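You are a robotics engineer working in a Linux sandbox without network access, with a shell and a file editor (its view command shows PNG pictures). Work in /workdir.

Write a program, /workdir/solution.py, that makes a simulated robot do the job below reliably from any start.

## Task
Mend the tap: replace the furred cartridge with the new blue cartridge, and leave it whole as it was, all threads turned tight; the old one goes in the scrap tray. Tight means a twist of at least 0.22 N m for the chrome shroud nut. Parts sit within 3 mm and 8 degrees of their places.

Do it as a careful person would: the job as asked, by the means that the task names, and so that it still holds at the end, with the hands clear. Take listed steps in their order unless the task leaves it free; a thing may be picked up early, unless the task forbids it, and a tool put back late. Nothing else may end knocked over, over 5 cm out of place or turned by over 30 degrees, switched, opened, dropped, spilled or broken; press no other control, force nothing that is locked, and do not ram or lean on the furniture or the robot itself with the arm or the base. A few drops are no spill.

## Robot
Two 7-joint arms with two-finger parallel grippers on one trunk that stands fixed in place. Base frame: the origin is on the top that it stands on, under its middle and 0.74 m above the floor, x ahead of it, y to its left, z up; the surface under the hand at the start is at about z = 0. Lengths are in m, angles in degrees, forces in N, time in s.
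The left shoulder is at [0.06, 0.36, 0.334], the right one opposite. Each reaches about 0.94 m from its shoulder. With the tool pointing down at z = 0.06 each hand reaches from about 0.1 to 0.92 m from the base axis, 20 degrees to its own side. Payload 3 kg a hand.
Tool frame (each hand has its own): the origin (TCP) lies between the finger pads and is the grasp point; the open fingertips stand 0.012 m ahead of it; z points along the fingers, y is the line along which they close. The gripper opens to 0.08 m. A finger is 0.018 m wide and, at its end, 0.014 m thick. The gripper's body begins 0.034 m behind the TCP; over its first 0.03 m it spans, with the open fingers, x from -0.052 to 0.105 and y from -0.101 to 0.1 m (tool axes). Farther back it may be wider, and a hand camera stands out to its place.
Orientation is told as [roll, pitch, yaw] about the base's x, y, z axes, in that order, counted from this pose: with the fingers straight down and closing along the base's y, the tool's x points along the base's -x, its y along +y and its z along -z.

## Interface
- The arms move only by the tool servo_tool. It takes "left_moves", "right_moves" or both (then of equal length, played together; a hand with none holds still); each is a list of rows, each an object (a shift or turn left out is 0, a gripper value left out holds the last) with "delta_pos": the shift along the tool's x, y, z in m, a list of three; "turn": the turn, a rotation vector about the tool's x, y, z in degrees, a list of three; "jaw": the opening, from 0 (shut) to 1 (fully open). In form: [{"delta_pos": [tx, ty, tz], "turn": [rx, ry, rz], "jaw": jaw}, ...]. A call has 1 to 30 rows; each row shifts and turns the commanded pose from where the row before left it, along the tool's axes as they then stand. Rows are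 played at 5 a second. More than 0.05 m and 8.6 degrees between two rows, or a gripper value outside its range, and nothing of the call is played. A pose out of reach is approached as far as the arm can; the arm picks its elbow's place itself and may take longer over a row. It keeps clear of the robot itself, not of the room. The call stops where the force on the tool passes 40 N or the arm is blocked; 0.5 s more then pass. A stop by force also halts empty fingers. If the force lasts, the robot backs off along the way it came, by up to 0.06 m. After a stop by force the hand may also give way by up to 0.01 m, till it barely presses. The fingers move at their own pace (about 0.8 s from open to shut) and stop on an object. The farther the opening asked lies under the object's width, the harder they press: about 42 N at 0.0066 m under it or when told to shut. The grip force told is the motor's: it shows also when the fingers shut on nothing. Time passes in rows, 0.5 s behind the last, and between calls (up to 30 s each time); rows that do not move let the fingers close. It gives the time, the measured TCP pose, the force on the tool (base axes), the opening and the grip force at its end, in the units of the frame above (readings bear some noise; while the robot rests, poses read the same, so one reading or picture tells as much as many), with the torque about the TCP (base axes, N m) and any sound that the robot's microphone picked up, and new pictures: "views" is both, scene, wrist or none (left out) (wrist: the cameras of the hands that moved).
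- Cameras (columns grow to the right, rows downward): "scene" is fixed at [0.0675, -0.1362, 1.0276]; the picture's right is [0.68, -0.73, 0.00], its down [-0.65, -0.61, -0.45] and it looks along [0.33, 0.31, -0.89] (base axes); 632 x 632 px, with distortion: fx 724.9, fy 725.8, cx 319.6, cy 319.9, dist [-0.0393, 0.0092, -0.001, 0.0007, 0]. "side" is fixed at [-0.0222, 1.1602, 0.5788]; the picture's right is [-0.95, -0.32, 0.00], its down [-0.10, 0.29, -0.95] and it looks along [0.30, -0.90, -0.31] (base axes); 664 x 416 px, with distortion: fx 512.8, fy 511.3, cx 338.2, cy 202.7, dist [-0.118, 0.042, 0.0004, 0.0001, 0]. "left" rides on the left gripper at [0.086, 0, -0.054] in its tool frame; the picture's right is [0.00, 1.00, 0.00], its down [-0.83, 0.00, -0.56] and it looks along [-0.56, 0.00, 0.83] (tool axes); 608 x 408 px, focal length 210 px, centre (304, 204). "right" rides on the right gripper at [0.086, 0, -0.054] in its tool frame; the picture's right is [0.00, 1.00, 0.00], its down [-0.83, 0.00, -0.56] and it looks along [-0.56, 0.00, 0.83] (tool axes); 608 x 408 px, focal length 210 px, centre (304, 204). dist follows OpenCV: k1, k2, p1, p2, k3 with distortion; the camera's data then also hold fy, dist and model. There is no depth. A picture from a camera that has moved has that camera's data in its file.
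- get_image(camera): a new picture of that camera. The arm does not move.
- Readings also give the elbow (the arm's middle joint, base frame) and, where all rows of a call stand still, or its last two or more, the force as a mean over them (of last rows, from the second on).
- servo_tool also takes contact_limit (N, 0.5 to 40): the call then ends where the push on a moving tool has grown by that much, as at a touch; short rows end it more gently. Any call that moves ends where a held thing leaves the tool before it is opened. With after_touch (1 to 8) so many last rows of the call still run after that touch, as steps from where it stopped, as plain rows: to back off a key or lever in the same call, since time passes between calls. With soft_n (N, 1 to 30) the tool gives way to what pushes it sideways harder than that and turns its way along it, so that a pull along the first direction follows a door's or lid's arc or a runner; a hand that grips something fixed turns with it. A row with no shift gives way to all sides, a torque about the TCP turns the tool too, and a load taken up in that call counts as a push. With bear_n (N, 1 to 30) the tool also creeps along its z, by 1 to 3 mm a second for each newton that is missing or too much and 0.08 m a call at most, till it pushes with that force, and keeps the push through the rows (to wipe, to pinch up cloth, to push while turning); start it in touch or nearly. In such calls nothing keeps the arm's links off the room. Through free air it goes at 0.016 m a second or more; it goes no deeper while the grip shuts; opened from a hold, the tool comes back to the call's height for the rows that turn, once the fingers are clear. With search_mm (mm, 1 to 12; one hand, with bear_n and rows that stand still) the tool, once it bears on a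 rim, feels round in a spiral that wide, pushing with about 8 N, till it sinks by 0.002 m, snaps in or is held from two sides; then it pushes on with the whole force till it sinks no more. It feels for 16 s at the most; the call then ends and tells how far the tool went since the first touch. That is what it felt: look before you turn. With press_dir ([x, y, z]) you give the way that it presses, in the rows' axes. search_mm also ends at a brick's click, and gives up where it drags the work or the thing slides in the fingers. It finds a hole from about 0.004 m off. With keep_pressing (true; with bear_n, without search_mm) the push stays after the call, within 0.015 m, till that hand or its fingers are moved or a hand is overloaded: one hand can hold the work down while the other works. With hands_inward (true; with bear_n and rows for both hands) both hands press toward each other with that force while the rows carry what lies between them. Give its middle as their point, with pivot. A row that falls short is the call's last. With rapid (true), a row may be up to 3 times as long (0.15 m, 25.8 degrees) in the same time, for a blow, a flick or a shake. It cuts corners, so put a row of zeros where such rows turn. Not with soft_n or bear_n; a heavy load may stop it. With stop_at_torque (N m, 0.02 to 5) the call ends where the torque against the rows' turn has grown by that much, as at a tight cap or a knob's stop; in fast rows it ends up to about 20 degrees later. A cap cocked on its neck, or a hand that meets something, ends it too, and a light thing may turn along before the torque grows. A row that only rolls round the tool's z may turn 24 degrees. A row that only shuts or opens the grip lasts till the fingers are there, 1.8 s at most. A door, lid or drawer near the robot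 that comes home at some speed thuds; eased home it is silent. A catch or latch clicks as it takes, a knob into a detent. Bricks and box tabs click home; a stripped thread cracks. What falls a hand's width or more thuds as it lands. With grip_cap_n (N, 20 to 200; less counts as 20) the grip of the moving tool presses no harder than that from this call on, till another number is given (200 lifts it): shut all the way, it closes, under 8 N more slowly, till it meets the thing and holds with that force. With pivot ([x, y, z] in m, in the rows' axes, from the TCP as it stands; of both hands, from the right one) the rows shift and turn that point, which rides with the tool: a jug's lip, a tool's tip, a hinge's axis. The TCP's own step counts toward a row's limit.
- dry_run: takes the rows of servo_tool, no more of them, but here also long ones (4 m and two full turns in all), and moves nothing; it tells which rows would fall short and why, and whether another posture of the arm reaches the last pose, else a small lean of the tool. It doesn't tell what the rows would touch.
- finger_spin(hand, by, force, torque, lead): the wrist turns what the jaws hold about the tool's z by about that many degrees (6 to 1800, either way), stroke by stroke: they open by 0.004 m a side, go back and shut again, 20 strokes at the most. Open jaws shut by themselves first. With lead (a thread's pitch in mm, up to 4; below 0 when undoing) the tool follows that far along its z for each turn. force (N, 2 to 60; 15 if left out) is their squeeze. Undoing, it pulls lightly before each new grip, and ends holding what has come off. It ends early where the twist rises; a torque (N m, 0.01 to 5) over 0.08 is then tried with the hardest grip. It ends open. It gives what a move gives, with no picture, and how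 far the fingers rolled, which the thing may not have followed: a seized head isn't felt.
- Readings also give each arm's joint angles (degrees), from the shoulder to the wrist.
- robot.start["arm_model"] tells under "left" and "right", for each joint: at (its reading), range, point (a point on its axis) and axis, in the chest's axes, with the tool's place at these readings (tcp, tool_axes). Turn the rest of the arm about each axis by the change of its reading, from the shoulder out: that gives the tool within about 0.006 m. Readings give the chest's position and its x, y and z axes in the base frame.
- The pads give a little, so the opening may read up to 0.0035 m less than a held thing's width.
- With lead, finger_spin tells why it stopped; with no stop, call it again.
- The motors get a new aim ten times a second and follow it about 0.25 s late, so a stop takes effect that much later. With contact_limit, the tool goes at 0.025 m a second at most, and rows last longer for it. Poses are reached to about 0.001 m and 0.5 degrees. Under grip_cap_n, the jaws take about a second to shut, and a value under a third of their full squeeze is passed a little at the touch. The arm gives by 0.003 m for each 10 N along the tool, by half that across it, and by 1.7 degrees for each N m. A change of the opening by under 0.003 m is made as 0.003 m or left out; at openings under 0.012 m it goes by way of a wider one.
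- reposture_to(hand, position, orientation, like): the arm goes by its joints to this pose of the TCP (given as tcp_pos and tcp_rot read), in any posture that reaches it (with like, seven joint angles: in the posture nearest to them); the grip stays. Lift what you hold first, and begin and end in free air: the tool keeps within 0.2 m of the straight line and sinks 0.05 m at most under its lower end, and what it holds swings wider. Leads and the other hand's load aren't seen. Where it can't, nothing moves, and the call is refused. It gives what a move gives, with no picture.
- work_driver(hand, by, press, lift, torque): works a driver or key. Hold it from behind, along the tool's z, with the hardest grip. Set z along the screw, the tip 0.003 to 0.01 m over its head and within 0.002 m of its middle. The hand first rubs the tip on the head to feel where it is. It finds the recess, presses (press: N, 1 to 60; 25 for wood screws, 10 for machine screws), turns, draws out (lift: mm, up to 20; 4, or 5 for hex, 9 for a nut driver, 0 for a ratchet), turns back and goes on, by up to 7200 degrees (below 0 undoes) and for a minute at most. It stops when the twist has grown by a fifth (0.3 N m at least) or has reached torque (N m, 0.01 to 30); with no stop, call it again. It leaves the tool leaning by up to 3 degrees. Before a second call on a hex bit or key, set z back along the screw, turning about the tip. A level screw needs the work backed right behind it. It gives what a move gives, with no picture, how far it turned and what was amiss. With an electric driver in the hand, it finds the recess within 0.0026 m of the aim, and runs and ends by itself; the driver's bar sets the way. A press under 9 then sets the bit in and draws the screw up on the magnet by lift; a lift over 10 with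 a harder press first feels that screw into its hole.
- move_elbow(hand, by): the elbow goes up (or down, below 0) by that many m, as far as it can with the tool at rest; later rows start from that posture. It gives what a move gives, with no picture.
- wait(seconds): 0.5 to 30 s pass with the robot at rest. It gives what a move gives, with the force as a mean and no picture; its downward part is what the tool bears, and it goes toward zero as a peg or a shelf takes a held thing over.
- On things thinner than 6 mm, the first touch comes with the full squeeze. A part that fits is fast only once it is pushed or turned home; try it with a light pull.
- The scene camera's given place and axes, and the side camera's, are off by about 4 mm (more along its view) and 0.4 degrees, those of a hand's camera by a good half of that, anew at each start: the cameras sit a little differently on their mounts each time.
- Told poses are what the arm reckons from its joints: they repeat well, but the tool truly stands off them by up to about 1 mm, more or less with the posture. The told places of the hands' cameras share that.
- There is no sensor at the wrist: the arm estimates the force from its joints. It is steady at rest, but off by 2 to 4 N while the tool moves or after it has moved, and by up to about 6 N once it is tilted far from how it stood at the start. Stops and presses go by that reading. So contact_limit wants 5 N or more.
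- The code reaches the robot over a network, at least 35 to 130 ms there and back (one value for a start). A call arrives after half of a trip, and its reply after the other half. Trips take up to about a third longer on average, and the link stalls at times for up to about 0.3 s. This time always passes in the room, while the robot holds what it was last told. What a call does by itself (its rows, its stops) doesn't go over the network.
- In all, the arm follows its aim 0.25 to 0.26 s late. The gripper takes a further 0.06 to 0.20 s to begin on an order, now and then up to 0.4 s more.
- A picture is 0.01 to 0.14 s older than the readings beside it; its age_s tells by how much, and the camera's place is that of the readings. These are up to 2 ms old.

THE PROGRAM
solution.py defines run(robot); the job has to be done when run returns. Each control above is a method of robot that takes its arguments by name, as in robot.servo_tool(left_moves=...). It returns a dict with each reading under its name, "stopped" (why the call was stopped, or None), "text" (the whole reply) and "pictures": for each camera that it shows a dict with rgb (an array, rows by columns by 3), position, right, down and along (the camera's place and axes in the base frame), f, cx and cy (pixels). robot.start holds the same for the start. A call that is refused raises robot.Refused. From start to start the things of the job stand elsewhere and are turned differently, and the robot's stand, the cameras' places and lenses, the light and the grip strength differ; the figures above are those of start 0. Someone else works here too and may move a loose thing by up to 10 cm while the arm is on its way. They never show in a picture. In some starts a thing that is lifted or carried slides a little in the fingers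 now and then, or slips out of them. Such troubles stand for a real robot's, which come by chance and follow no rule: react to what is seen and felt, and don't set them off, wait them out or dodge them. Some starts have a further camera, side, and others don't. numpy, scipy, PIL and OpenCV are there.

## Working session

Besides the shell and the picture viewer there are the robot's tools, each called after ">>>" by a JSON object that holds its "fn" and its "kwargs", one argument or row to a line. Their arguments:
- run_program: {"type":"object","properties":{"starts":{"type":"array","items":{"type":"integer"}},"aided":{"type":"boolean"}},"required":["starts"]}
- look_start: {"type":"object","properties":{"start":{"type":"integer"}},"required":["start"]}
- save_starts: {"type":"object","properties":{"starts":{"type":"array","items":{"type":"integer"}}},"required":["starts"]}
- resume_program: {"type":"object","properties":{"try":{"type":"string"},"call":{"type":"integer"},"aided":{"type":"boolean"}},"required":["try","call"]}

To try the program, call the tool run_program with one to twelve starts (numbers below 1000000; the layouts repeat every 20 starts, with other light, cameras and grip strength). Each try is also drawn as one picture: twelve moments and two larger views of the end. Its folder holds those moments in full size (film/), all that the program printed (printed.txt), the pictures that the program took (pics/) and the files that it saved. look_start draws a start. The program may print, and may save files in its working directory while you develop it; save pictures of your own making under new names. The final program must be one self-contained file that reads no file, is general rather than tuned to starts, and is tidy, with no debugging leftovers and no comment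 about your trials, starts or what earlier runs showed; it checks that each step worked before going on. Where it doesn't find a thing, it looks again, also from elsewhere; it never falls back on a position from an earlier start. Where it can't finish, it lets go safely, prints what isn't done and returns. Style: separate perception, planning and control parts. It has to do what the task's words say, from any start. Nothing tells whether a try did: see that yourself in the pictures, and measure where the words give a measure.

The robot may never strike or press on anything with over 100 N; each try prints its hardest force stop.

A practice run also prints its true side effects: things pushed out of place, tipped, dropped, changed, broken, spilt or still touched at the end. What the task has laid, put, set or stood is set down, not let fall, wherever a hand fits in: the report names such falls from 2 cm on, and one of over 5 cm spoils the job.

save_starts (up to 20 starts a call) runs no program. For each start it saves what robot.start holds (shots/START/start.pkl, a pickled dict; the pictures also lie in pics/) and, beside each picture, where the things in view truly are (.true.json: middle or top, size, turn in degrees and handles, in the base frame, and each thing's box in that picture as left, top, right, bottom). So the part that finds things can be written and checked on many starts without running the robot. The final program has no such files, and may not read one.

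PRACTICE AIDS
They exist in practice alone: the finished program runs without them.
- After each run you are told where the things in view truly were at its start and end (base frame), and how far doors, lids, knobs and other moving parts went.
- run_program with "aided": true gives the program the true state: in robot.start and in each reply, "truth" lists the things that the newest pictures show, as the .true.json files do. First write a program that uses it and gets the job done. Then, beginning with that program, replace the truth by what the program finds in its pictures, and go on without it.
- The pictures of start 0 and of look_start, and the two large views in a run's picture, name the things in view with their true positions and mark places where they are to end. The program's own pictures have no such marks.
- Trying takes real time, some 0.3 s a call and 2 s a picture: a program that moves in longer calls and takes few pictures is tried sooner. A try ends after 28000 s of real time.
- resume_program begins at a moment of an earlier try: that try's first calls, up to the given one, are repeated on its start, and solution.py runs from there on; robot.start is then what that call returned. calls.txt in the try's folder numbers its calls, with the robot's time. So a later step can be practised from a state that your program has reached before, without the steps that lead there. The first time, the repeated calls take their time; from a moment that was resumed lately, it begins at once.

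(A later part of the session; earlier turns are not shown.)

View /workdir/v/a.png

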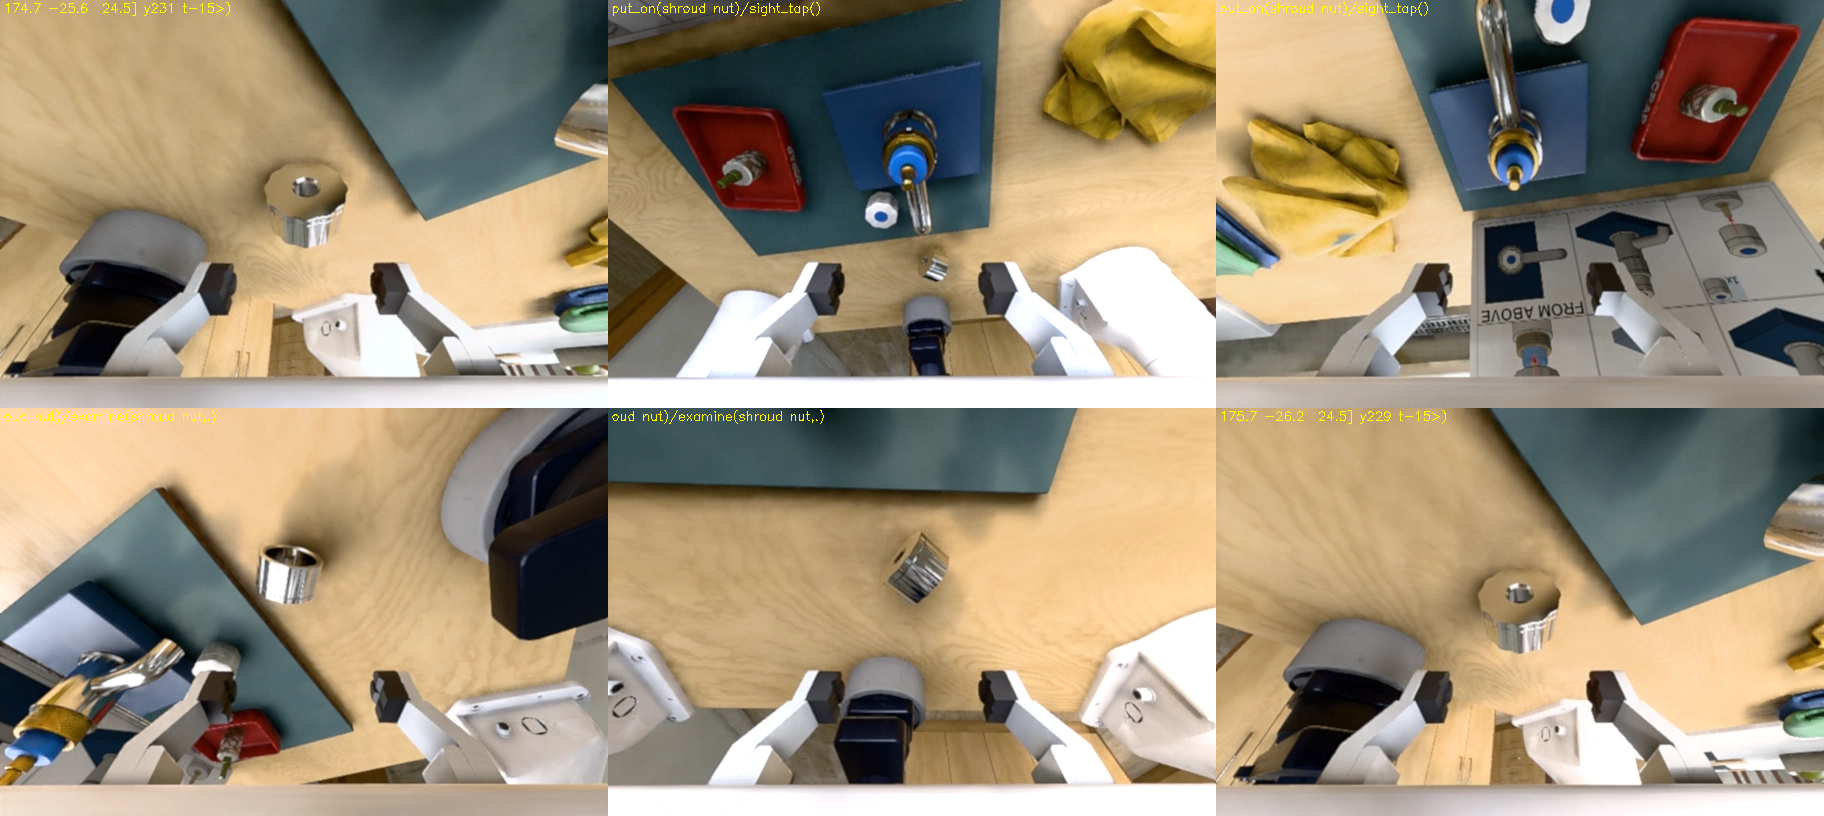

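```bash
cd /workdir/dev; ls; wc -l p*.py; cat mk.sh; cat p0_head.py; cat p2_planning.py
```

```text
b1.py
b2.py
base1.py
brief.py
data.py
drop.py
drop2.py
dry.pkl
e1.py
e10.py
e11.py
e12.py
e13.py
e14.py
e15.py
e2.py
e3.py
e4.py
e5.py
e6.py
e7.py
e8.py
e9.py
ed.py
first_views.pkl
fit0.py
keep
lg.sh
lib0.py
mk.sh
mont.py
mounts.pkl
off.py
p0_head.py
p1_perception.py
p2_planning.py
p3_control.py
per.py
py
res.sh
stop1.py
sumlog.py
t1.py
t2.py
t3.py
t4.py
t5.py
t6.py
t7.py
t8.py
u1.py
u10.py
u11.py
u12.py
u13.py
u14.py
u15.py
u2.py
u20.py
u21.py
u22.py
u23.py
u3.py
u4.py
u5.py
u6.py
u7.py
u8.py
u9.py
view.py
w1.py
w2.py
w3.py
w4.py
w5.py
w6.py
w7.py
w8.py
w9.py
wrap.py
x1.py
x2.py
x3.py
x4.py
x5.py
x6.py
x7.py
x8.py
x9.py
  105 p0_head.py
  359 p1_perception.py
  443 p2_planning.py
  699 p3_control.py
    1 per.py
 1607 total
#!/bin/bash
# mk.sh [extra files]: builds ../solution.py
cd /workdir/dev
{ cat p0_head.py; echo; cat p1_perception.py; echo; cat p2_planning.py; echo; cat p3_control.py; for f in "$@"; do cat $f; done; } > ../solution.py
python3 -c "import ast;ast.parse(open('/workdir/solution.py').read())" && wc -l ../solution.py
"""Mend the tap: head off, shroud nut off, furred cartridge into the scrap tray,
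blue cartridge in, nut tight, head pressed home.

The right hand does the work and finds everything with its own camera.
Lengths are in metres, angles in degrees, places in the base frame.
"""
from collections import defaultdict
from contextlib import suppress
from dataclasses import dataclass, field, replace
from functools import cache
from itertools import islice, product

import cv2
import numpy as np
from scipy.optimize import least_squares
from scipy.spatial.transform import Rotation

# ======================================================================
# Geometry and the sizes of things
# ======================================================================

UP = np.array([0.0, 0.0, 1.0])
EAST, NORTH = np.eye(3)[:2]

BOARD_SIZE, BOARD_TOP = (0.26, 0.38), 0.012
PLATE_SIZE, PLATE_TOP = (0.11, 0.15), 0.034        # the tap's foot
SPOUT_SIZE, SPOUT_TOP = (0.108, 0.02), 0.083
TRAY_SIZE, TRAY_FLOOR, TRAY_RIM = (0.12, 0.10), 0.016, 0.034
TAP_RADIUS, TAP_TOP = 0.026, 0.151
THREAD_PITCH = 0.0015


def unit(v):
    return v / np.maximum(np.linalg.norm(v, axis=-1, keepdims=True), 1e-9)


def wrap(angle, period=360.0):
    return (angle + period / 2) % period - period / 2


def heading(v):
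    return np.degrees(np.arctan2(v[..., 1], v[..., 0]))


def direction(yaw):
    a = np.radians(yaw)
    return np.stack([np.cos(a), np.sin(a), np.zeros_like(a)], -1)


def apart(p, q):
    """Distance as seen from above."""
    return np.hypot(p[..., 0] - q[..., 0], p[..., 1] - q[..., 1])


def at_height(p, z):
    p = np.array(p, float)
    p[..., 2] = z
    return p


def grid(*axes):
    return np.stack(np.meshgrid(*axes, indexing="ij"), -1).reshape(-1, len(axes))


def square_of_points(centre, reach, step):
    side = np.arange(-reach, reach + 1e-9, step)
    return centre + grid(side, side, [0.0])


CELL = 0.003
MAP = grid(-0.1 + CELL * np.arange(300), -0.5 + CELL * np.arange(400), [0.0]).reshape(300, 400, 3)


def on_map(cells, points):
    """What the cells of a map of the table hold under these points."""
    index = np.rint((points[..., :2] - MAP[0, 0, :2]) / CELL).astype(int)
    return cells[index[..., 0].clip(0, len(MAP) - 1), index[..., 1].clip(0, MAP.shape[1] - 1)]


@dataclass(frozen=True)
class Pose:
    """Where a round part is: its middle, the way its top points, and how well that fits the pictures."""
    centre: np.ndarray
    axis: np.ndarray = field(default_factory=UP.copy)
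    score: float = 0.0

    @property
    def lean(self):
        return float(np.degrees(np.arccos(np.clip(self.axis[2], -1, 1))))


@dataclass(frozen=True)
class Rectangle:
    centre: np.ndarray
    yaw: float
    size: tuple

    def local(self, p):
        return (p - self.centre) @ direction(self.yaw + np.array([0.0, 90.0])).T

    def outside(self, p):
        """How far p lies outside, seen from above; negative inside."""
        return (np.abs(self.local(p)) - np.array(self.size) / 2).max(-1)


# ======================================================================
# Planning
# ======================================================================

FULL_OPENING, RAKE_OPENING = 0.08, 0.066
FINGER_TIP = 0.012                        # ahead of the TCP
CAMERA_BACK, CAMERA_UP = 0.086, 0.054     # of the camera from the TCP, with the hand straight down
OWN_SHOULDER, OTHER_SHOULDER = np.array([0.06, -0.36, 0.334]), np.array([0.06, 0.36, 0.334])
TILT_RANGE = (-40, 62)                    # at which the fingers get near the table before the hand's body
EASY_TILTS = (-25, 35)
SEARCH_REACH = 0.13
NUT_LOBE = 360 / NUT.lobes
GRASP_TILTS = (0, 8, -8, 15, -15, 23, -23, 30, -30, 38, -38, 45, 52, 56)
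SKEWS = (90, 20, -20, 70, -70, 35, -35, 55, -55)
CARTRIDGE_ENDS = (-0.024, 0.022, 0.029)   # its foot, and two places on its spindle
SPINDLE_WIDTH = 0.0095


def attitude(yaw, tilt):
    """The tool's axes: straight down, with the wrist leaning by tilt toward the heading yaw."""
    return Rotation.from_euler("ZY", [yaw, 180 + tilt], degrees=True).as_matrix()


@dataclass(frozen=True)
class Stance:
    """A pose of the hand. Its yaw isn't wrapped, so it also tells how far the wrist is wound."""
    at: np.ndarray
    yaw: float
    tilt: float = 0.0

    @property
    def axes(self):
        return attitude(self.yaw, self.tilt)

    def shifted(self, by):
        return replace(self, at=self.at + by)

    def at_height(self, z):
        return replace(self, at=at_height(self.at, z))

    def like(self, other):
        return apart(self.at, other.at) < 0.01 and np.hypot(self.yaw - other.yaw, self.tilt - other.tilt) < 14

    def toward(self, other, share):
        return Stance(self.at + share * (other.at - self.at), self.yaw + share * (other.yaw - self.yaw),
                      self.tilt + share * (other.tilt - self.tilt))


@dataclass(frozen=True)
class Hold:
    """How a part sits in the hand: its middle and the way its top points, in the tool's axes."""
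    part: Part
    offset: np.ndarray
    axis: np.ndarray

    @classmethod
    def of(cls, part, pose, stance):
        axis = pose.axis @ stance.axes
        if abs(axis[1]) < 0.26:             # so nearly along the pads that they pull it straight
            axis = unit(axis * [1, 0, 1])
        return cls(part, (pose.centre - stance.at) @ stance.axes * [1, 0, 1], axis)

    @classmethod
    def from_above(cls, part):
        return cls(part, part.grip * UP, -UP)

    @property
    def askew(self):
        return self.axis[1] != 0

    @property
    def lean(self):
        """How far its top leans toward the hand's yaw, with the hand straight down."""
        return np.degrees(np.arctan2(-self.axis[0], -self.axis[2]))

    @property
    def width(self):
        tips = np.array([[-0.009, 0, FINGER_TIP], [0.009, 0, FINGER_TIP]])
        by_spindle = ((tips - self.offset) @ self.axis).min() > self.part.drums[0][1]
        return SPINDLE_WIDTH if by_spindle else self.part.width(self.axis, NORTH)

    @property
    def opening(self):
        """The opening of the fingers that passes round it."""
        return round(min(self.width + 0.018, FULL_OPENING), 3)

    def fits(self, width):
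        """Whether fingers that shut to this width have the part in this way."""
        return width > 0.02 if self.askew else abs(width - self.width) < 0.004

    def pose(self, stance):
        return Pose(stance.at + stance.axes @ self.offset, stance.axes @ self.axis)

    def below_hand(self, yaw, tilt):
        """From the TCP to the point under the part's middle on which it would rest."""
        pose = self.pose(Stance(np.zeros(3), yaw, tilt))
        return pose.centre - self.part.extent(pose.axis) * UP

    def settled(self, stance):
        """The pose into which the part rocks when it is let go in that stance."""
        pose = self.pose(stance)
        level, rest = unit(at_height(pose.axis, 0.0)), np.radians(90 * round(pose.lean / 90))
        axis = np.sin(rest) * level + np.cos(rest) * UP
        before, after = self.part.extent(pose.axis), self.part.extent(axis)
        rolled = (rest - np.radians(pose.lean)) * (before + after) / 2
        return Pose(pose.centre + rolled * level + (after - before) * UP, axis)


def mid_yaw(p):
    """The hand's yaw at p with the wrist in the middle of its range."""
    return heading(p - OWN_SHOULDER) + 45


def unwound(yaw, p):
    return mid_yaw(p) + wrap(yaw - mid_yaw(p))


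def grip_yaw(part, pose, views, turn=0.0):
    """The hand's yaw about that far from the middle of its range; on the nut, two lobes then face the pads."""
    yaw = mid_yaw(pose.centre) + turn
    return yaw + wrap(lobe_yaw(NUT, views, pose) - yaw, NUT_LOBE) if part is NUT else yaw


def reach_margin(at, yaw, tilt):
    """Roughly how far the hand is within its reach; the robot's dry run has the last word."""
    back = np.sin(np.radians(tilt)) * direction(yaw) + np.cos(np.radians(tilt)) * UP
    wrist = at + 0.21 * back
    arm = wrist - OWN_SHOULDER
    along, across = (arm * back).sum(-1), np.linalg.norm(np.cross(arm, back), axis=-1)
    stretch, bend = np.hypot(across - 0.088, along), np.degrees(np.arctan2(across, -along))
    return np.min([0.715 - stretch, stretch - 0.21, (bend - 25) / 400, (154 - np.abs(yaw - mid_yaw(at))) / 400,
                   apart(wrist, OTHER_SHOULDER) - 0.2, apart(at, OTHER_SHOULDER) - 0.12,
                   apart(wrist, np.zeros(3)) - 0.12, apart(at, np.zeros(3)) - 0.1], 0)


def varied(stances):
    """Of stances that are much alike, only the first."""
    given = set()
    for stance in stances:
        kind = (stance.at[0] // 0.035, stance.at[1] // 0.035, stance.yaw // 25)
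        if kind not in given:
            given.add(kind)
            yield stance


@cache
def hand_points(opening):
    """Points on the fingers, the gripper's body, the camera and the wrist, in the tool's axes."""
    shell = [(0.007, -0.034), (0.02, -0.034), (0.022, -0.047), (0.023, -0.06), (0.027, -0.08), (0.031, -0.1),
             (0.031, -0.12)]
    body = [(side * x, y, z) for x, z in shell for side in (-1, 1) for y in np.linspace(-0.101, 0.101, 19)]
    fittings = [(-0.036, -0.045), (-0.052, -0.045), (-0.052, -0.068), (-0.052, -0.09), (0.045, -0.08), (0.06, -0.07),
                (0.075, -0.06), (0.086, -0.053), (0.097, -0.049), (0.107, -0.065), (0.1, -0.085)]
    body += [(x, y, z) for x, z in fittings for y in (-0.018, -0.006, 0.006, 0.018)]
    fingers = [(x, side * (opening / 2 + share * (0.014 + 0.9 * max(0, -0.004 - z))), z)
               for z in np.linspace(-0.034, FINGER_TIP, 7) for x in (-0.009, 0, 0.009)
               for side in (-1, 1) for share in (0, 0.5, 1)]
    wrist = [0.08 * direction(a) + z * UP for a in np.arange(0.0, 360, 15) for z in np.arange(-0.28, -0.12, 0.03)]
    return np.array(body + fingers + wrist)


def clearance(heights, points):
    return (points[..., 2] - on_map(heights, points)).min(-1)


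@dataclass
class Layout:
    """What is known of the work place."""
    board: Rectangle
    tray: Rectangle
    tap: np.ndarray
    plain: np.ndarray                               # the map's cells that show bare board or table
    stack: list                                     # what is on the tap, from below
    loose: dict = field(default_factory=dict)       # the other parts' poses

    @property
    def plate(self):
        return Rectangle(self.tap, self.board.yaw, PLATE_SIZE)

    @property
    def spout(self):
        return Rectangle(self.tap - SPOUT_SIZE[0] / 2 * direction(self.board.yaw), self.board.yaw, SPOUT_SIZE)

    @property
    def top(self):
        """How high the tap stands as it now is."""
        return max(part.seat + part.half for part in self.stack)

    def lift(self, part):
        self.loose.pop(part, None)
        if part in self.stack:
            self.stack.remove(part)

    def lay(self, part, pose):
        self.lift(part)
        self.loose[part] = pose
        self.plain |= apart(MAP, pose.centre) < 0.05

    def mount(self, part):
        self.lift(part)
        self.stack.append(part)

    def set_aside(self, part):
        return part in self.loose and apart(self.loose[part].centre, self.tap) > 0.05

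    def in_tray(self, part):
        pose = self.loose.get(part)
        return pose is not None and self.tray.outside(pose.centre) < -0.015

    def behind(self, points):
        """How far the points lie beyond the board's far edge."""
        return self.board.local(points)[..., 0] - BOARD_SIZE[0] / 2

    def floor(self, points, margin=0.0):
        """The height on which a part would rest at these points, with every surface grown by the margin."""
        return np.max([(self.board.outside(points) < margin) * BOARD_TOP,
                       (self.tray.outside(points) < margin) * TRAY_FLOOR,
                       (self.plate.outside(points) < margin) * PLATE_TOP], 0)

    def heights(self, without=None, tray_filled=False):
        """A map of how high the hand has to stay."""
        margin, top = 0.005, self.stack[-1]
        from_tray = self.tray.outside(MAP)
        behind = self.behind(MAP) - max([0.0] + [self.behind(pose.centre) + 0.012 for pose in self.loose.values()])
        solids = [(np.abs(from_tray + 0.003) < 0.003 + margin, TRAY_RIM),
                  ((from_tray < 0) & tray_filled, TRAY_FLOOR + 2 * OLD.half),
                  (self.spout.outside(MAP) < 0.003, SPOUT_TOP),
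                  (apart(MAP, self.tap) < TAP_RADIUS + 0.002, top.seat + top.half),
                  (apart(MAP, self.tap) < 0.012, self.top),
                  (~self.plain & (self.board.outside(MAP) > 0), 0.06),           # cloth and other clutter
                  (behind > 0.005, np.clip(2.1 * behind, 0, 0.27))]              # the leaflet, behind all the parts
        for part, pose in self.loose.items():
            if part is not without:
                solids += [(apart(MAP, pose.centre + h * pose.axis) < radius + margin,
                            pose.centre[2] + h * pose.axis[2] + radius * np.hypot(*pose.axis[:2]))
                           for low, high, radius in part.drums for h in np.linspace(low, high, 3)]
        return np.max([self.floor(MAP, margin)] + [where * (z + 0.003) for where, z in solids], 0)

    def resting_places(self, points):
        """The points with their floors; those near an edge come twice, once for each side."""
        low, high = self.floor(points, -0.006), self.floor(points, 0.006)
        return np.concatenate([points, points[high > low]]), np.concatenate([low, high[high > low]])

    def hiding_places(self, centre):
        """The resting places round that centre which no known thing takes up."""
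        points = square_of_points(at_height(centre, 0.0), SEARCH_REACH, 0.005)
        free = (self.behind(points) < 0.04) & (apart(points, self.tap) > TAP_RADIUS + 0.008)
        for part, pose in self.loose.items():
            free &= apart(points, pose.centre) > part.radius + 0.008
        return self.resting_places(points[free])

    def search_centres(self, first):
        """That place, then others that cover the board and the table round it, the nearest first."""
        steps = grid([-0.16, 0.05], [-0.46, -0.23, 0.0, 0.23]) @ direction(self.board.yaw + np.array([0.0, 90.0]))
        return [first] + sorted(self.board.centre + steps, key=lambda centre: apart(centre, first))

    def free_spots(self, part):
        """Places on bare board or table for the part; first those near the tap with room for the hand all round."""
        spots = MAP[::3, ::3]
        room = np.min([CELL * cv2.distanceTransform(self.plain.astype(np.uint8), cv2.DIST_L2, 5)[::3, ::3]]
                      + [thing.outside(spots) for thing in (self.tray, self.plate, self.spout)], 0)
        edge = self.board.outside(spots)
        good = (room > 0.04) & (np.abs(edge) > max(part.half, part.radius) + 0.005)
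        good &= (edge < 0.22) & (self.behind(spots) < 0)
        for other, pose in self.loose.items():
            good &= (apart(spots, pose.centre) > 0.075) | (other is part)
        spots, room = at_height(spots[good], self.floor(spots[good])), room[good]
        ease = reach_margin(spots, mid_yaw(spots), 0.0)
        cost = apart(spots, self.tap) + 3 * np.maximum(0, 0.06 - ease) + 3 * np.maximum(0, 0.09 - room)
        return spots[np.argsort(cost)]


def plan_route(start, goal, heights, hold=None):
    """Up, across and down, no higher than needed to clear everything on the way."""
    points = hand_points(0.08)
    if hold is not None:
        size = max(hold.part.radius, hold.part.half * np.hypot(*hold.axis[:2]))
        points = np.vstack([points, grid([-size, 0, size], [-size, 0, size], [hold.offset[2] + hold.part.half])])
    level = 0.0
    for share in np.linspace(0, 1, 40):
        stance = start.toward(goal, share).at_height(0.0)
        swept = points @ stance.axes.T + stance.at
        level = max(level, 0.025 - clearance(heights, swept), 0.1 - swept[:, 2].min())
    return [start.at_height(max(level, start.at[2])), goal.at_height(max(level, goal.at[2])), goal]


def plan_looks(point, height, yaw, heights):
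    """Stances at that height from which the camera has a clear view of the point, the best near that yaw first."""
    options = []
    for at in square_of_points(at_height(point, height), 0.16, 0.02):
        for turn in np.arange(-150.0, 151, 30):
            eye = at - CAMERA_BACK * direction(yaw + turn) + CAMERA_UP * UP
            ahead, aside = direction(yaw + turn + np.array([0, 90])) @ (point - eye) / (eye[2] - point[2])
            if 0.12 < ahead < 0.72 and abs(aside) < 0.7:
                options.append((np.hypot(ahead - 0.45, aside) + abs(turn) / 150, at, yaw + turn, eye))
    for _, at, turned, eye in sorted(options, key=lambda option: option[0]):
        stance = Stance(at, unwound(turned, at))
        sight = point + np.linspace(0, 1, 30)[:, None] * (eye - point)
        sight = sight[apart(sight, point) > 0.04]
        if (reach_margin(at, stance.yaw, 0.0) > 0.01 and (not len(sight) or clearance(heights, sight) > 0)
                and clearance(heights, hand_points(0.08) @ stance.axes.T + at) > 0.015):
            yield stance


def grip_height(part, pose, tilt, skew):
    """Where along the part's axis the fingers take it best."""
    low, high = part.drums[0][:2]
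    if skew:
        return 0.0 if abs(skew) > 60 else (low + high) / 2
    if pose.lean < 10 and tilt == 0:
        return part.grip
    return low + 0.007 if pose.lean > 135 else high - 0.009


def plan_grasps(part, pose, heights, yaw, tilts=GRASP_TILTS, skew=0, along=0.0, short=0.0):
    """Stances that take the part, the least tilted and nearest to that yaw first.

    A part that lies is taken across its body, or that far askew to it, or that far along its axis.
    The fingers may stop short of that point.
    """
    if abs(pose.axis[2]) > 0.985:
        yaws = yaw + np.arange(0.0, 360, NUT_LOBE if part is NUT else 10)
    else:
        yaws = heading(pose.axis) + skew + np.array([0.0, 180])
    hand = hand_points(Hold.of(part, pose, Stance(pose.centre + along * pose.axis, yaws[0])).opening)
    yaws = sorted(unwound(yaws, pose.centre), key=lambda turned: abs(turned - yaw))
    for tilt in tilts:
        point = pose.centre + (along or grip_height(part, pose, tilt, skew)) * pose.axis
        options = []
        for turned in yaws:
            stance = Stance(point + short * np.sin(np.radians(tilt)) * direction(turned), turned, tilt)
            rise = max(0.0, 0.002 - clearance(heights, hand @ stance.axes.T + stance.at))
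            margin = reach_margin(stance.at, turned, tilt)
            if rise < 0.007 and margin > 0:
                options.append((rise > 0.002, -min(margin, 0.04), len(options), stance.shifted(rise * UP)))
        yield from varied(option[-1] for option in sorted(options))


def plan_any_grasps(part, pose, heights, yaw):
    """Grasps that at least get the part away from where it is: a few of each kind, the surest kinds first."""
    kinds = [{}]
    if abs(pose.axis[2]) < 0.5:
        kinds += [{"along": along} for along in CARTRIDGE_ENDS if part in (OLD, NEW)]
        kinds += [{"skew": skew} for skew in SKEWS]
    for short, kind in product((0.0, 0.011), kinds):
        yield from islice(plan_grasps(part, pose, heights, yaw, short=short, **kind), 3 if kind else 8)


def plan_set_downs(hold, tilt, spots, heights, yaw):
    """Stances with that tilt that rest the held part on one of the spots, in the order of the spots."""
    options = []
    for turn in np.arange(-180.0, 180, 15):
        at = spots - hold.below_hand(yaw + turn, tilt)
        turned = unwound(yaw + turn, at)
        hand = hand_points(hold.opening) @ attitude(yaw + turn, tilt).T
        margin = reach_margin(at, turned, tilt)
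        good = np.flatnonzero(margin > 0.005)
        good = good[clearance(heights, at[good, None] + hand) > 0.0005]
        options += [(i + abs(turn) / 5 + 2000 * max(0, 0.04 - margin[i]), Stance(at[i], turned[i], tilt)) for i in good]
    return varied(stance for _, stance in sorted(options, key=lambda option: option[0]))


def resting_tilts(hold):
    """The leans in which the held part can come to rest, the nearest to upright first, and the hand's tilt for each.

    Let go at under half the angle that tips it over, a part rocks the rest of the way, which spares a hard tilt.
    """
    tipping = np.degrees(np.arctan2(hold.part.radius, hold.part.half))
    options = []
    for lean in (0, 90, -90, 180):
        exact, slack = wrap(lean - hold.lean), (90 - tipping if abs(lean) == 90 else tipping) / 2
        options.append((abs(lean), float(np.clip(np.clip(exact, *EASY_TILTS), exact - slack, exact + slack))))
    return [(lean, tilt) for lean, tilt in options if TILT_RANGE[0] <= tilt <= TILT_RANGE[1]]


def grasp_from_above(part, pose, heights, yaw):
    return next(plan_grasps(part, pose, heights, yaw, tilts=[0]), None)


def righting_grasp(part, pose, heights, yaw):
    """A grasp by which the part can be brought nearer to upright; or None."""
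    return next((grasp for grasp in plan_grasps(part, pose, heights, yaw)
                 if reach_margin(grasp.at, grasp.yaw, grasp.tilt) > 0.02
                 for lean, tilt in resting_tilts(Hold.of(part, pose, grasp))
                 if lean < pose.lean - 45 and -35 < tilt < 50), None)


def plan_parking(hold, tilt, layout, yaw, next_grasp=grasp_from_above):
    """Stances that rest the held part on a free spot, each with the grasp by which the job can go on from there."""
    heights = layout.heights(without=hold.part, tray_filled=OLD in layout.stack)
    for stance in plan_set_downs(hold, tilt, layout.free_spots(hold.part), heights, yaw):
        grasp = next_grasp(hold.part, hold.settled(stance), heights, stance.yaw)
        if grasp:
            yield stance, grasp


def plan_moves(part, pose, layout, yaw):
    """Grasps, each with its set-downs, that bring an awkward part nearer to upright, else to a better place."""
    heights = layout.heights(without=part)
    options = {}
    for grasp in plan_grasps(part, pose, heights, yaw):
        for lean, tilt in resting_tilts(Hold.of(part, pose, grasp)):
            strain = max(grasp.tilt, -1.5 * grasp.tilt, tilt, -1.5 * tilt)
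            options.setdefault((lean, round(strain), round(tilt)), []).append(grasp)
    for rank, grasp in enumerate(islice(plan_any_grasps(part, pose, heights, yaw), 24)):
        options[90 * round(pose.lean / 90), 100 + rank, grasp.tilt] = [grasp]
    aims = [(0, grasp_from_above)] + list(product((90, 180), (righting_grasp, grasp_from_above)))
    for (wanted, next_grasp), ((lean, _, tilt), grasps) in product(aims, sorted(options.items())):
        for grasp in grasps[:3] if lean == wanted < pose.lean + 45 else ():
            yield grasp, plan_parking(Hold.of(part, pose, grasp), tilt, layout, grasp.yaw, next_grasp)


def plan_rakes(part, pose, layout):
    """Pairs of stances between which a fingertip pushes a cramped part free, each with the part's new pose."""
    heights = layout.heights(without=part)
    body = pose.centre + np.mean(part.drums[0][:2]) * pose.axis
    rim = body + (part.radius - 0.003) * direction(np.arange(0, 360, 30))
    top = min(pose.centre[2] + part.extent(-pose.axis), body[2] + part.radius)
    for length, way in grid([0.04, 0.06, 0.09], np.arange(0, 360, 10)):
        path = np.linspace(0, length, 8)[:, None] * direction(way)
        blocked = (on_map(heights, rim + path[:, None]) > layout.floor(pose.centre) + 0.005).sum(1)
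        freed = replace(pose, centre=pose.centre + path[-1] - (RAKE_OPENING / 2 - part.radius) * direction(way))
        if blocked[-1] or blocked.max() > blocked[0] or not any(plan_grasps(part, freed, heights, 0.0)):
            continue
        for depth, tilt, side in grid([0.012, 0.006], [0, 20, -20, 35, 50], [-90, 90]):
            hand = hand_points(RAKE_OPENING) @ attitude(way + side, tilt).T
            at = at_height(body, top - depth) - hand[hand[:, 2] < hand[:, 2].min() + 1e-4].mean(0)
            start = Stance(at, unwound(way + side, at), tilt)
            if clearance(heights, at + hand + path[:, None]).min() > 0 < reach_margin(at + path, start.yaw, tilt).min():
                yield start, start.shifted(path[-1]), freed


def plan_scrapping(hold, layout):
    """Stances that rest the held part in the tray: in its middle and untipped if that is in reach."""
    heights = layout.heights(without=hold.part)
    spots = square_of_points(at_height(layout.tray.centre, TRAY_FLOOR), 0.04, 0.01)
    spots = spots[np.argsort(apart(spots, layout.tray.centre))]
    for lean, tilt in sorted(resting_tilts(hold), key=lambda option: abs(option[1]))[:1]:
        inside = spots[layout.tray.outside(spots) < -(hold.part.half + 0.009 if abs(lean) == 90 else 0.028)]
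        for tip in (0, 15, -15, 30, -30):
            yield from islice(plan_set_downs(hold, tilt + tip, inside, heights, mid_yaw(layout.tray.centre)), 8)
```

```bash
cd /workdir/dev; sed -n 1,420p p3_control.py
```

```text
# ======================================================================
# Control
# ======================================================================

HOVER = 0.06                              # over a grasp, where the hand takes a last look
SURVEY_HEIGHT, SAFE_HEIGHT = 0.38, 0.2
LEFT_REST = Stance(np.array([0.27, 0.72, 0.42]), 50.0)
TIGHT = 0.5                               # N m as the arm reads it, which covers that reading's error
ATTEMPTS = 10
NUT_HOLD = Hold.from_above(NUT)
GOES_ON = {BORE: (OLD, NEW), OLD: (NUT,), NEW: (NUT,), NUT: (HEAD,), HEAD: ()}


class Mishap(Exception):
    """A step went wrong; another attempt may do better."""


class NoView(Mishap):
    """The hand's camera can't be brought to see a place."""


class Cramped(Mishap):
    """The hand can't get at a part where it is."""


class Arm:
    """Moves one hand, and notices when it loses what it holds."""

    def __init__(self, robot, side):
        self.robot, self.side, self.reply = robot, side, robot.start
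        self.opening = FULL_OPENING
        self.hold = None
        self.barred = []            # stances at which something was in the way
        self.resync()

    def read(self, name):
        return np.array(self.reply[f"{self.side}_{name}"])

    @property
    def axes(self):
        return Rotation.from_euler("xyz", self.read("tcp_rot"), degrees=True).as_matrix() @ attitude(0, 0)

    @property
    def stance(self):
        at, (x, y, z) = self.read("tcp_pos"), self.axes.T
        return Stance(at, unwound(heading(y) - 90, at), np.degrees(np.arctan2(x[2], -z[2])))

    @property
    def height(self):
        return float(self.read("tcp_pos")[2])

    def resync(self):
        """Rows count from the pose last commanded; after a stop that is the measured one."""
        self.aim, self.aim_axes = self.stance, self.axes
        self.doubt = 1.0            # how much of the next error counts as an error of the aim

    def servo(self, rows, **options):
        """Play the rows; tells whether they ran to their end."""
        for first in range(0, len(rows), 30):
            try:
                self.reply = self.robot.servo_tool(**{f"{self.side}_moves": rows[first:first + 30]}, **options)
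            except self.robot.Refused as refusal:
                self.resync()
                raise Mishap(f"a move was refused ({refusal})") from refusal
            if self.hold and (self.read("width") < 0.004 or "left the tool" in self.reply["text"]):
                part, self.hold = self.hold.part, None
                self.resync()
                raise Mishap(f"the {part.name} slipped out of the fingers")
            if self.reply["stopped"] or "out of reach" in self.reply["text"]:
                self.resync()
                return False
        return True

    def rows(self, route, step, turn):
        """Rows from the commanded pose along the route, with a still one at each corner."""
        rows, start, at, axes = [], self.aim, self.aim.at, self.aim_axes
        for goal in route:
            count = int(max(np.linalg.norm(goal.at - start.at) / step,
                            np.hypot(goal.yaw - start.yaw, goal.tilt - start.tilt) / turn)) + 1
            for stance in (start.toward(goal, (i + 1) / count) for i in range(count)):
                rows.append({"delta_pos": ((stance.at - at) @ axes).tolist(),
                             "turn": Rotation.from_matrix(axes.T @ stance.axes).as_rotvec(degrees=True).tolist()})
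                at, axes = stance.at, stance.axes
            rows.append({})
            start = goal
        return rows

    def go(self, *route, step=0.03, **options):
        """Move in straight lines through these stances; tells whether the hand got there."""
        if not self.servo(self.rows(route, step, 7.5), **options):
            return False
        self.aim = route[-1].toward(self.stance, self.doubt)
        self.aim_axes = self.aim.axes @ Rotation.from_rotvec(
            self.doubt * Rotation.from_matrix(self.aim.axes.T @ self.axes).as_rotvec()).as_matrix()
        self.doubt = 0.3
        return True

    def reach_round(self, part, stance):
        """Lower the open fingers gently round the part."""
        if not self.go(stance, step=0.005, contact_limit=10):
            self.barred.append(stance)
            raise Mishap(f"the fingers met something on their way to the {part.name}")

    def rise(self, z, step=0.02):
        if self.aim.at[2] < z and not self.go(self.aim.at_height(z), step=step) and self.reply["stopped"]:
            raise Mishap("the hand can't rise")

    def roll(self, by, rise=0.0, step=20.0, **options):
        """Turn the upright hand about its own axis; tells whether it turned all the way."""
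        count = int(np.ceil(abs(by) / step))
        if not self.servo([{"turn": [0, 0, -by / count], "delta_pos": [0, 0, -rise / count]}] * count, **options):
            return False
        self.aim = Stance(self.aim.at + rise * UP, self.aim.yaw + by, self.aim.tilt)
        self.aim_axes = self.aim_axes @ Rotation.from_euler("z", -by, degrees=True).as_matrix()
        return True

    def rock(self, touch):
        """Press lightly down from that stance, and tip the hand to and fro."""
        for tip in (0, 9, -9, 0):
            self.go(replace(touch.shifted(-0.005 * UP), tilt=touch.tilt + tip), step=0.004)

    def straighten(self):
        """The elbow drifts aside as the hand goes to and fro; bring it back on top, high over everything."""
        if self.hold is None and abs(self.read("joint angles")[2]) > 40:
            self.rise(SURVEY_HEIGHT, step=0.04)
            bearing = heading(self.aim.at - OWN_SHOULDER)
            with suppress(self.robot.Refused):
                self.reply = self.robot.reposture_to(
                    hand=self.side, position=self.read("tcp_pos").tolist(), orientation=self.read("tcp_rot").tolist(),
                    like=[float(angle) for angle in (bearing, 0, 0, 120, 0, 55, bearing - self.aim.yaw)])
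                self.resync()

    def open(self, opening=None):
        """Let go: open the fingers that far, or as far as they were before they shut."""
        self.hold, self.opening = None, opening or self.opening
        if abs(self.read("width") - self.opening) > 0.003:
            self.servo([{"jaw": self.opening / FULL_OPENING}])

    def shut_on(self, hold):
        """Shut the fingers, and check by their opening that they have the part in that way."""
        self.servo([{"jaw": 0.0}])
        if not hold.fits(self.read("width") + 0.001):
            raise Mishap(f"the fingers didn't get the {hold.part.name}")

    def pulls_free(self):
        """Whether what the fingers grip follows a light pull upward."""
        before = self.height
        return self.go(self.aim.shifted(0.003 * UP)) and self.height > before + 0.002

    def route(self, goals, heights):
        route = [self.aim]
        for goal in goals:
            route += plan_route(route[-1], goal, heights, self.hold)
        return route[1:]

    def reaches(self, goals, heights):
        """Whether the arm can go to these stances, one after the other."""
        if any(goal.like(stance) for goal in goals for stance in self.barred):
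            return False
        rows = [row for row in self.rows(self.route(goals, heights), 0.4, 60.0) if row]
        try:
            return "every row is in reach" in self.robot.dry_run(**{f"{self.side}_moves": rows})["text"]
        except self.robot.Refused:
            return False

    def first_in_reach(self, goals, heights):
        return next((goal for goal in islice(goals, 30) if self.reaches([goal], heights)), None)

    def travel(self, goal, heights):
        """Go to the stance over everything in the way, and settle there."""
        route = self.route([goal], heights)
        for _ in range(2):
            if not self.go(*route):
                raise Mishap("the hand was stopped on its way")
            twist = Rotation.from_matrix(goal.axes.T @ self.axes).magnitude()
            if np.linalg.norm(self.stance.at - goal.at) < 0.0015 and twist < np.radians(1.0):
                return
            self.resync()
            route = [goal]

    def feel_down(self, z, beyond):
        """Sink until a touch that is expected at height z; tells whether there was one."""
        goal, last = self.aim.at_height(z - beyond), np.inf
        while not self.go(goal, step=0.0025, contact_limit=6):
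            if not self.reply["stopped"]:
                raise Mishap("the hand can't reach down")
            if self.height < z + 0.002 or last - self.height < 0.001:
                return True
            last = self.height
        return False


class Lookout:
    """Takes the hand's camera to where it is needed, and keeps the layout up to date."""

    def __init__(self, arm):
        self.arm, self.mount, self.layout = arm, np.zeros(6), None
        self.swing = 0.0            # added to all viewing directions, to look from elsewhere
        self.mishap_at = None       # where the hand was when something last went wrong

    def view(self, rows=ROWS_ABOVE_FINGERS):
        side = self.arm.side
        return View(self.arm.robot.get_image(camera=side)["pictures"][side], self.mount, rows)

    def look_at(self, point, height, turns):
        """Views of the point, with the hand at that height and turned that far from the middle of its range."""
        heights = self.layout.heights() if self.layout else np.zeros(MAP.shape[:2])
        yaws = sorted(unwound(mid_yaw(point) + self.swing + np.array(turns, float), point))
        views = []
        self.arm.straighten()
        for yaw in yaws if self.arm.aim.yaw < np.mean(yaws) else yaws[::-1]:
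            stance = self.arm.first_in_reach(plan_looks(point, height, yaw, heights), heights)
            if stance:
                self.arm.travel(stance, heights)
                views.append(self.view())
        if not views:
            raise NoView("there is no place to look from")
        return views

    def survey(self):
        """Look over the whole work place for the board, the tray and free room."""
        old = self.layout
        centre = old.board.centre if old else np.array([0.34, 0.1, 0.0])
        views = self.look_at(at_height(centre, BOARD_TOP), SURVEY_HEIGHT, (-105, -15, 75))
        board = find_rectangle(views, board_colour, BOARD_SIZE, BOARD_TOP)
        tray = find_rectangle(views, tray_colour, TRAY_SIZE, TRAY_RIM - 0.004)
        if board is None or tray is None:
            raise Mishap("the board and the tray aren't both to be seen")
        if old:
            old.board, old.tray, old.plain = board, tray, find_plain(views, board)
            for part, pose in list(old.loose.items()):
                if fit_again(part, views, pose, 0.006).score < LIKENESS / 2:
                    old.lift(part)
                else:
                    old.lay(part, pose)
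        else:
            head = max((fit_on_tap(HEAD, [view], board.centre, 0.2) for view in views), key=lambda fit: fit.score)
            if head.score < LIKENESS:
                raise Mishap("the tap isn't to be seen")
            self.layout = Layout(board, tray, at_height(head.centre, 0.0), find_plain(views, board),
                                 [BORE, OLD, NUT, HEAD])
        return views

    def get_bearings(self):
        """Find the tap and calibrate the camera on it; gives the heading of a lobe of its head."""
        views = self.survey()
        close = self.look_at(at_height(self.layout.tap, TAP_TOP), SAFE_HEIGHT, (-135, -45, 45, 135))
        self.mount, self.layout.tap = calibrate(views + close, self.layout.tap)
        return lobe_yaw(HEAD, close, Pose(at_height(self.layout.tap, HEAD.seat)))

    def tap_views(self, height=SAFE_HEIGHT):
        return self.look_at(at_height(self.layout.tap, self.layout.stack[-1].shoulder), height, (-90, 90))

    def sight_tap(self):
        """Check that the tap shows the part it should and take its place anew; gives the part's pose and the views."""
        layout, part = self.layout, self.layout.stack[-1]
        for height, reach in ((SAFE_HEIGHT, 0.01), (0.3, 0.11), (SAFE_HEIGHT, 0.01)):
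            views = self.tap_views(height)
            pose = fit_on_tap(part, views, layout.tap, reach, np.arange(0, part.proud + 1e-4, 0.0015))
            if pose.score > LIKENESS:
                layout.tap = at_height(pose.centre, 0.0)
                if height == SAFE_HEIGHT:
                    return pose, views
        raise Mishap(f"the {part.name} isn't to be seen on the tap")

    def sight_tray(self):
        views = self.look_at(at_height(self.layout.tray.centre, TRAY_RIM), SAFE_HEIGHT, (-45,))
        tray = find_rectangle(views, tray_colour, TRAY_SIZE, TRAY_RIM - 0.002)
        if tray is None:
            raise Mishap("the tray isn't where it was")
        self.layout.tray = tray

    def examine(self, part, near):
        """Look closely for the loose part near that place; gives the best fit and the views."""
        views = self.look_at(near, near[2] + 0.1, (-60, 60))
        places = self.layout.resting_places(square_of_points(near, 0.03, 0.003))
        fits = {kind: fit_loose(kind, views, *places, 5)[0] for kind in (HEAD, NUT, OLD, NEW)}
        pose, askew = fits[part], fit_askew(part, views, fits[part])
        sunk = askew.centre[2] - part.extent(askew.axis) < self.layout.floor(askew.centre, -0.03) - 0.0035
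        if askew.score > max(pose.score, LIKENESS) + 0.08 and not sunk:
            pose = askew
        if any(fit.score > pose.score and apart(fit.centre, pose.centre) < 0.015 for fit in fits.values()):
            return replace(pose, score=0.0), views
        known = self.layout.loose.get(part)
        as_left = known and apart(known.centre, pose.centre) < 0.004 and known.axis @ pose.axis > 0.9
        return replace(pose, score=pose.score + (0.15 if as_left else 0.0)), views

    def examine_tap(self, part):
        """Look for a lost part on the tap, in its place or askew; gives the best fit and the views."""
        layout, views = self.layout, self.tap_views()
        if part in GOES_ON[layout.stack[-1]]:
            pose = fit_on_tap(part, views, layout.tap, 0.008, np.arange(0, 0.028, 0.002))
            if pose.score > LIKENESS:
                layout.mount(part)
                return pose, views
        pose = fit_perched(part, views, at_height(layout.tap, layout.stack[-1].shoulder + 0.02))
        return replace(pose, score=pose.score - 0.05), views       # the tap itself fits a little

    def search(self, part, centre):
        """Look round that centre for the part, then closely at the two likeliest places."""
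        views = self.look_at(at_height(centre, BOARD_TOP), SAFE_HEIGHT, (-120, 0, 120))
        tried = []
        for guess in fit_loose(part, views, *self.layout.hiding_places(centre), 16):
            if len(tried) < 2 and guess.score > 0.6 * LIKENESS and all(apart(guess.centre, p) > 0.025 for p in tried):
                tried.append(guess.centre)
                yield self.examine(part, guess.centre)

    def sightings(self, part):
        """Fits of the loose part with their views, from where it was last to all over the work place."""
        layout, known = self.layout, self.layout.loose.get(part)
        last_place = known.centre if known else layout.board.centre if self.mishap_at is None else self.mishap_at
        if known and apart(known.centre, layout.tap) > TAP_RADIUS:
            yield self.examine(part, known.centre)
        layout.lift(part)
        if apart(last_place, layout.tap) < 0.08:
            yield self.examine_tap(part)
        for centre in layout.search_centres(last_place):
            with suppress(NoView):
                yield from self.search(part, centre)
        yield self.examine_tap(part)

    def locate(self, part):
        """Find the part wherever it now is; gives its pose and the close views of it."""
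        if part in self.layout.stack:
            return self.sight_tap()
        finds = []
        for pose, views in self.sightings(part):
            if part in self.layout.stack:
                return pose, views
            finds.append((pose, views))
            if pose.score > CERTAINTY:
                break
        pose, views = max(finds, key=lambda find: find[0].score)
        if pose.score < LIKENESS:
            raise Mishap(f"the {part.name} isn't to be found")
        self.layout.lay(part, pose)
        return pose, views

    def clings(self, hold, view):
        """Whether the view shows the part that was let go on one of the open fingers rather than below them."""
        part, pose = hold.part, hold.pose(self.arm.stance)
        aside = (self.arm.opening - hold.width) / 2 * self.arm.axes[:, 1]
        hanging = max(fit_again(part, [view], replace(pose, centre=pose.centre + side * aside), 0.002).score
                      for side in (-1, 1))
        return hanging > max(0.6 * LIKENESS, fit_again(part, [view], self.layout.loose[part], 0.015).score)


class Fitter:
    """The job, step by step. Each step starts from what it finds, so it can be tried again."""

    def __init__(self, robot):
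        self.left, self.arm = Arm(robot, "left"), Arm(robot, "right")
        self.lookout = Lookout(self.arm)
        self.first_lobe = None                  # heading of a lobe of the head as it was found
        self.turned = defaultdict(float)        # how far each part has been turned since it was found

    @property
    def layout(self):
        return self.lookout.layout

    # ---- taking and setting down

    def take_loose(self, part, pose, views, grasp):
        arm, hold = self.arm, Hold.of(part, pose, grasp)
        arm.open(hold.opening)
        arm.travel(grasp.shifted(HOVER * UP), self.layout.heights())
        seen = find_again(part, views + [self.lookout.view(ALL_ROWS)], pose)
        if seen is None:
            raise Mishap(f"the {part.name} isn't where it was")
        arm.reach_round(part, grasp.shifted(seen.centre - pose.centre))
        arm.shut_on(hold)
        self.layout.lift(part)
        arm.hold = Hold.of(part, seen, arm.stance)
        arm.rise(arm.height + 0.02, step=0.005)

    def take_from_tap(self, part, pose, views):
        arm, layout, hold = self.arm, self.layout, Hold.from_above(part)
        grasp = Stance(pose.centre + part.grip * UP, grip_yaw(part, pose, views, -90 if part is NUT else 0))
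        arm.open(hold.opening)
        arm.travel(grasp.shifted(HOVER * UP), layout.heights())
        arm.reach_round(part, grasp)
        arm.shut_on(hold)
        if part is NUT and not (pose.centre[2] > NUT.seat + 0.003 and arm.pulls_free()):
            self.unscrew()
        layout.lift(part)
        arm.hold = hold
        if not arm.go(arm.aim.at_height(self.over_tap(part)), step=0.003):
            arm.open()
            raise Mishap(f"the {part.name} doesn't come off")

    def over_tap(self, part):
        """The height of the hand at which the held part is well clear of the tap."""
        return self.layout.top + part.half + part.grip + 0.02

    def set_down(self, stance):
        """Lower the held part until it touches and let go; tells whether it is then seen to rest there."""
        arm, hold = self.arm, self.arm.hold
        arm.travel(stance.shifted(0.025 * UP), self.layout.heights())
        if not arm.feel_down(stance.at[2], 0.014) or arm.height > stance.at[2] + 0.018:
            raise Mishap(f"the {hold.part.name} doesn't come to rest there")
        pose, touch = hold.settled(stance), arm.aim
        hold = replace(hold, offset=(hold.pose(stance).centre - touch.at) @ touch.axes)
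        arm.open()
        self.layout.lay(hold.part, pose)
        for _ in range(4):
            arm.rise(stance.at[2] + HOVER)
            view = self.lookout.view(ALL_ROWS)
            rests = find_again(hold.part, [view], pose) is not None
            if rests or not self.lookout.clings(hold, view):
                return rests
            arm.rock(touch)
        raise Mishap(f"the {hold.part.name} clings to a finger")

    def park(self):
        arm, part = self.arm, self.arm.hold.part
        stances = (stance for _, tilt in resting_tilts(arm.hold)
                   for stance, _ in islice(plan_parking(arm.hold, tilt, self.layout, arm.aim.yaw), 15))
        stance = arm.first_in_reach(stances, self.layout.heights())
        if stance is None:
            raise Mishap(f"there is no room for the {part.name}")
```

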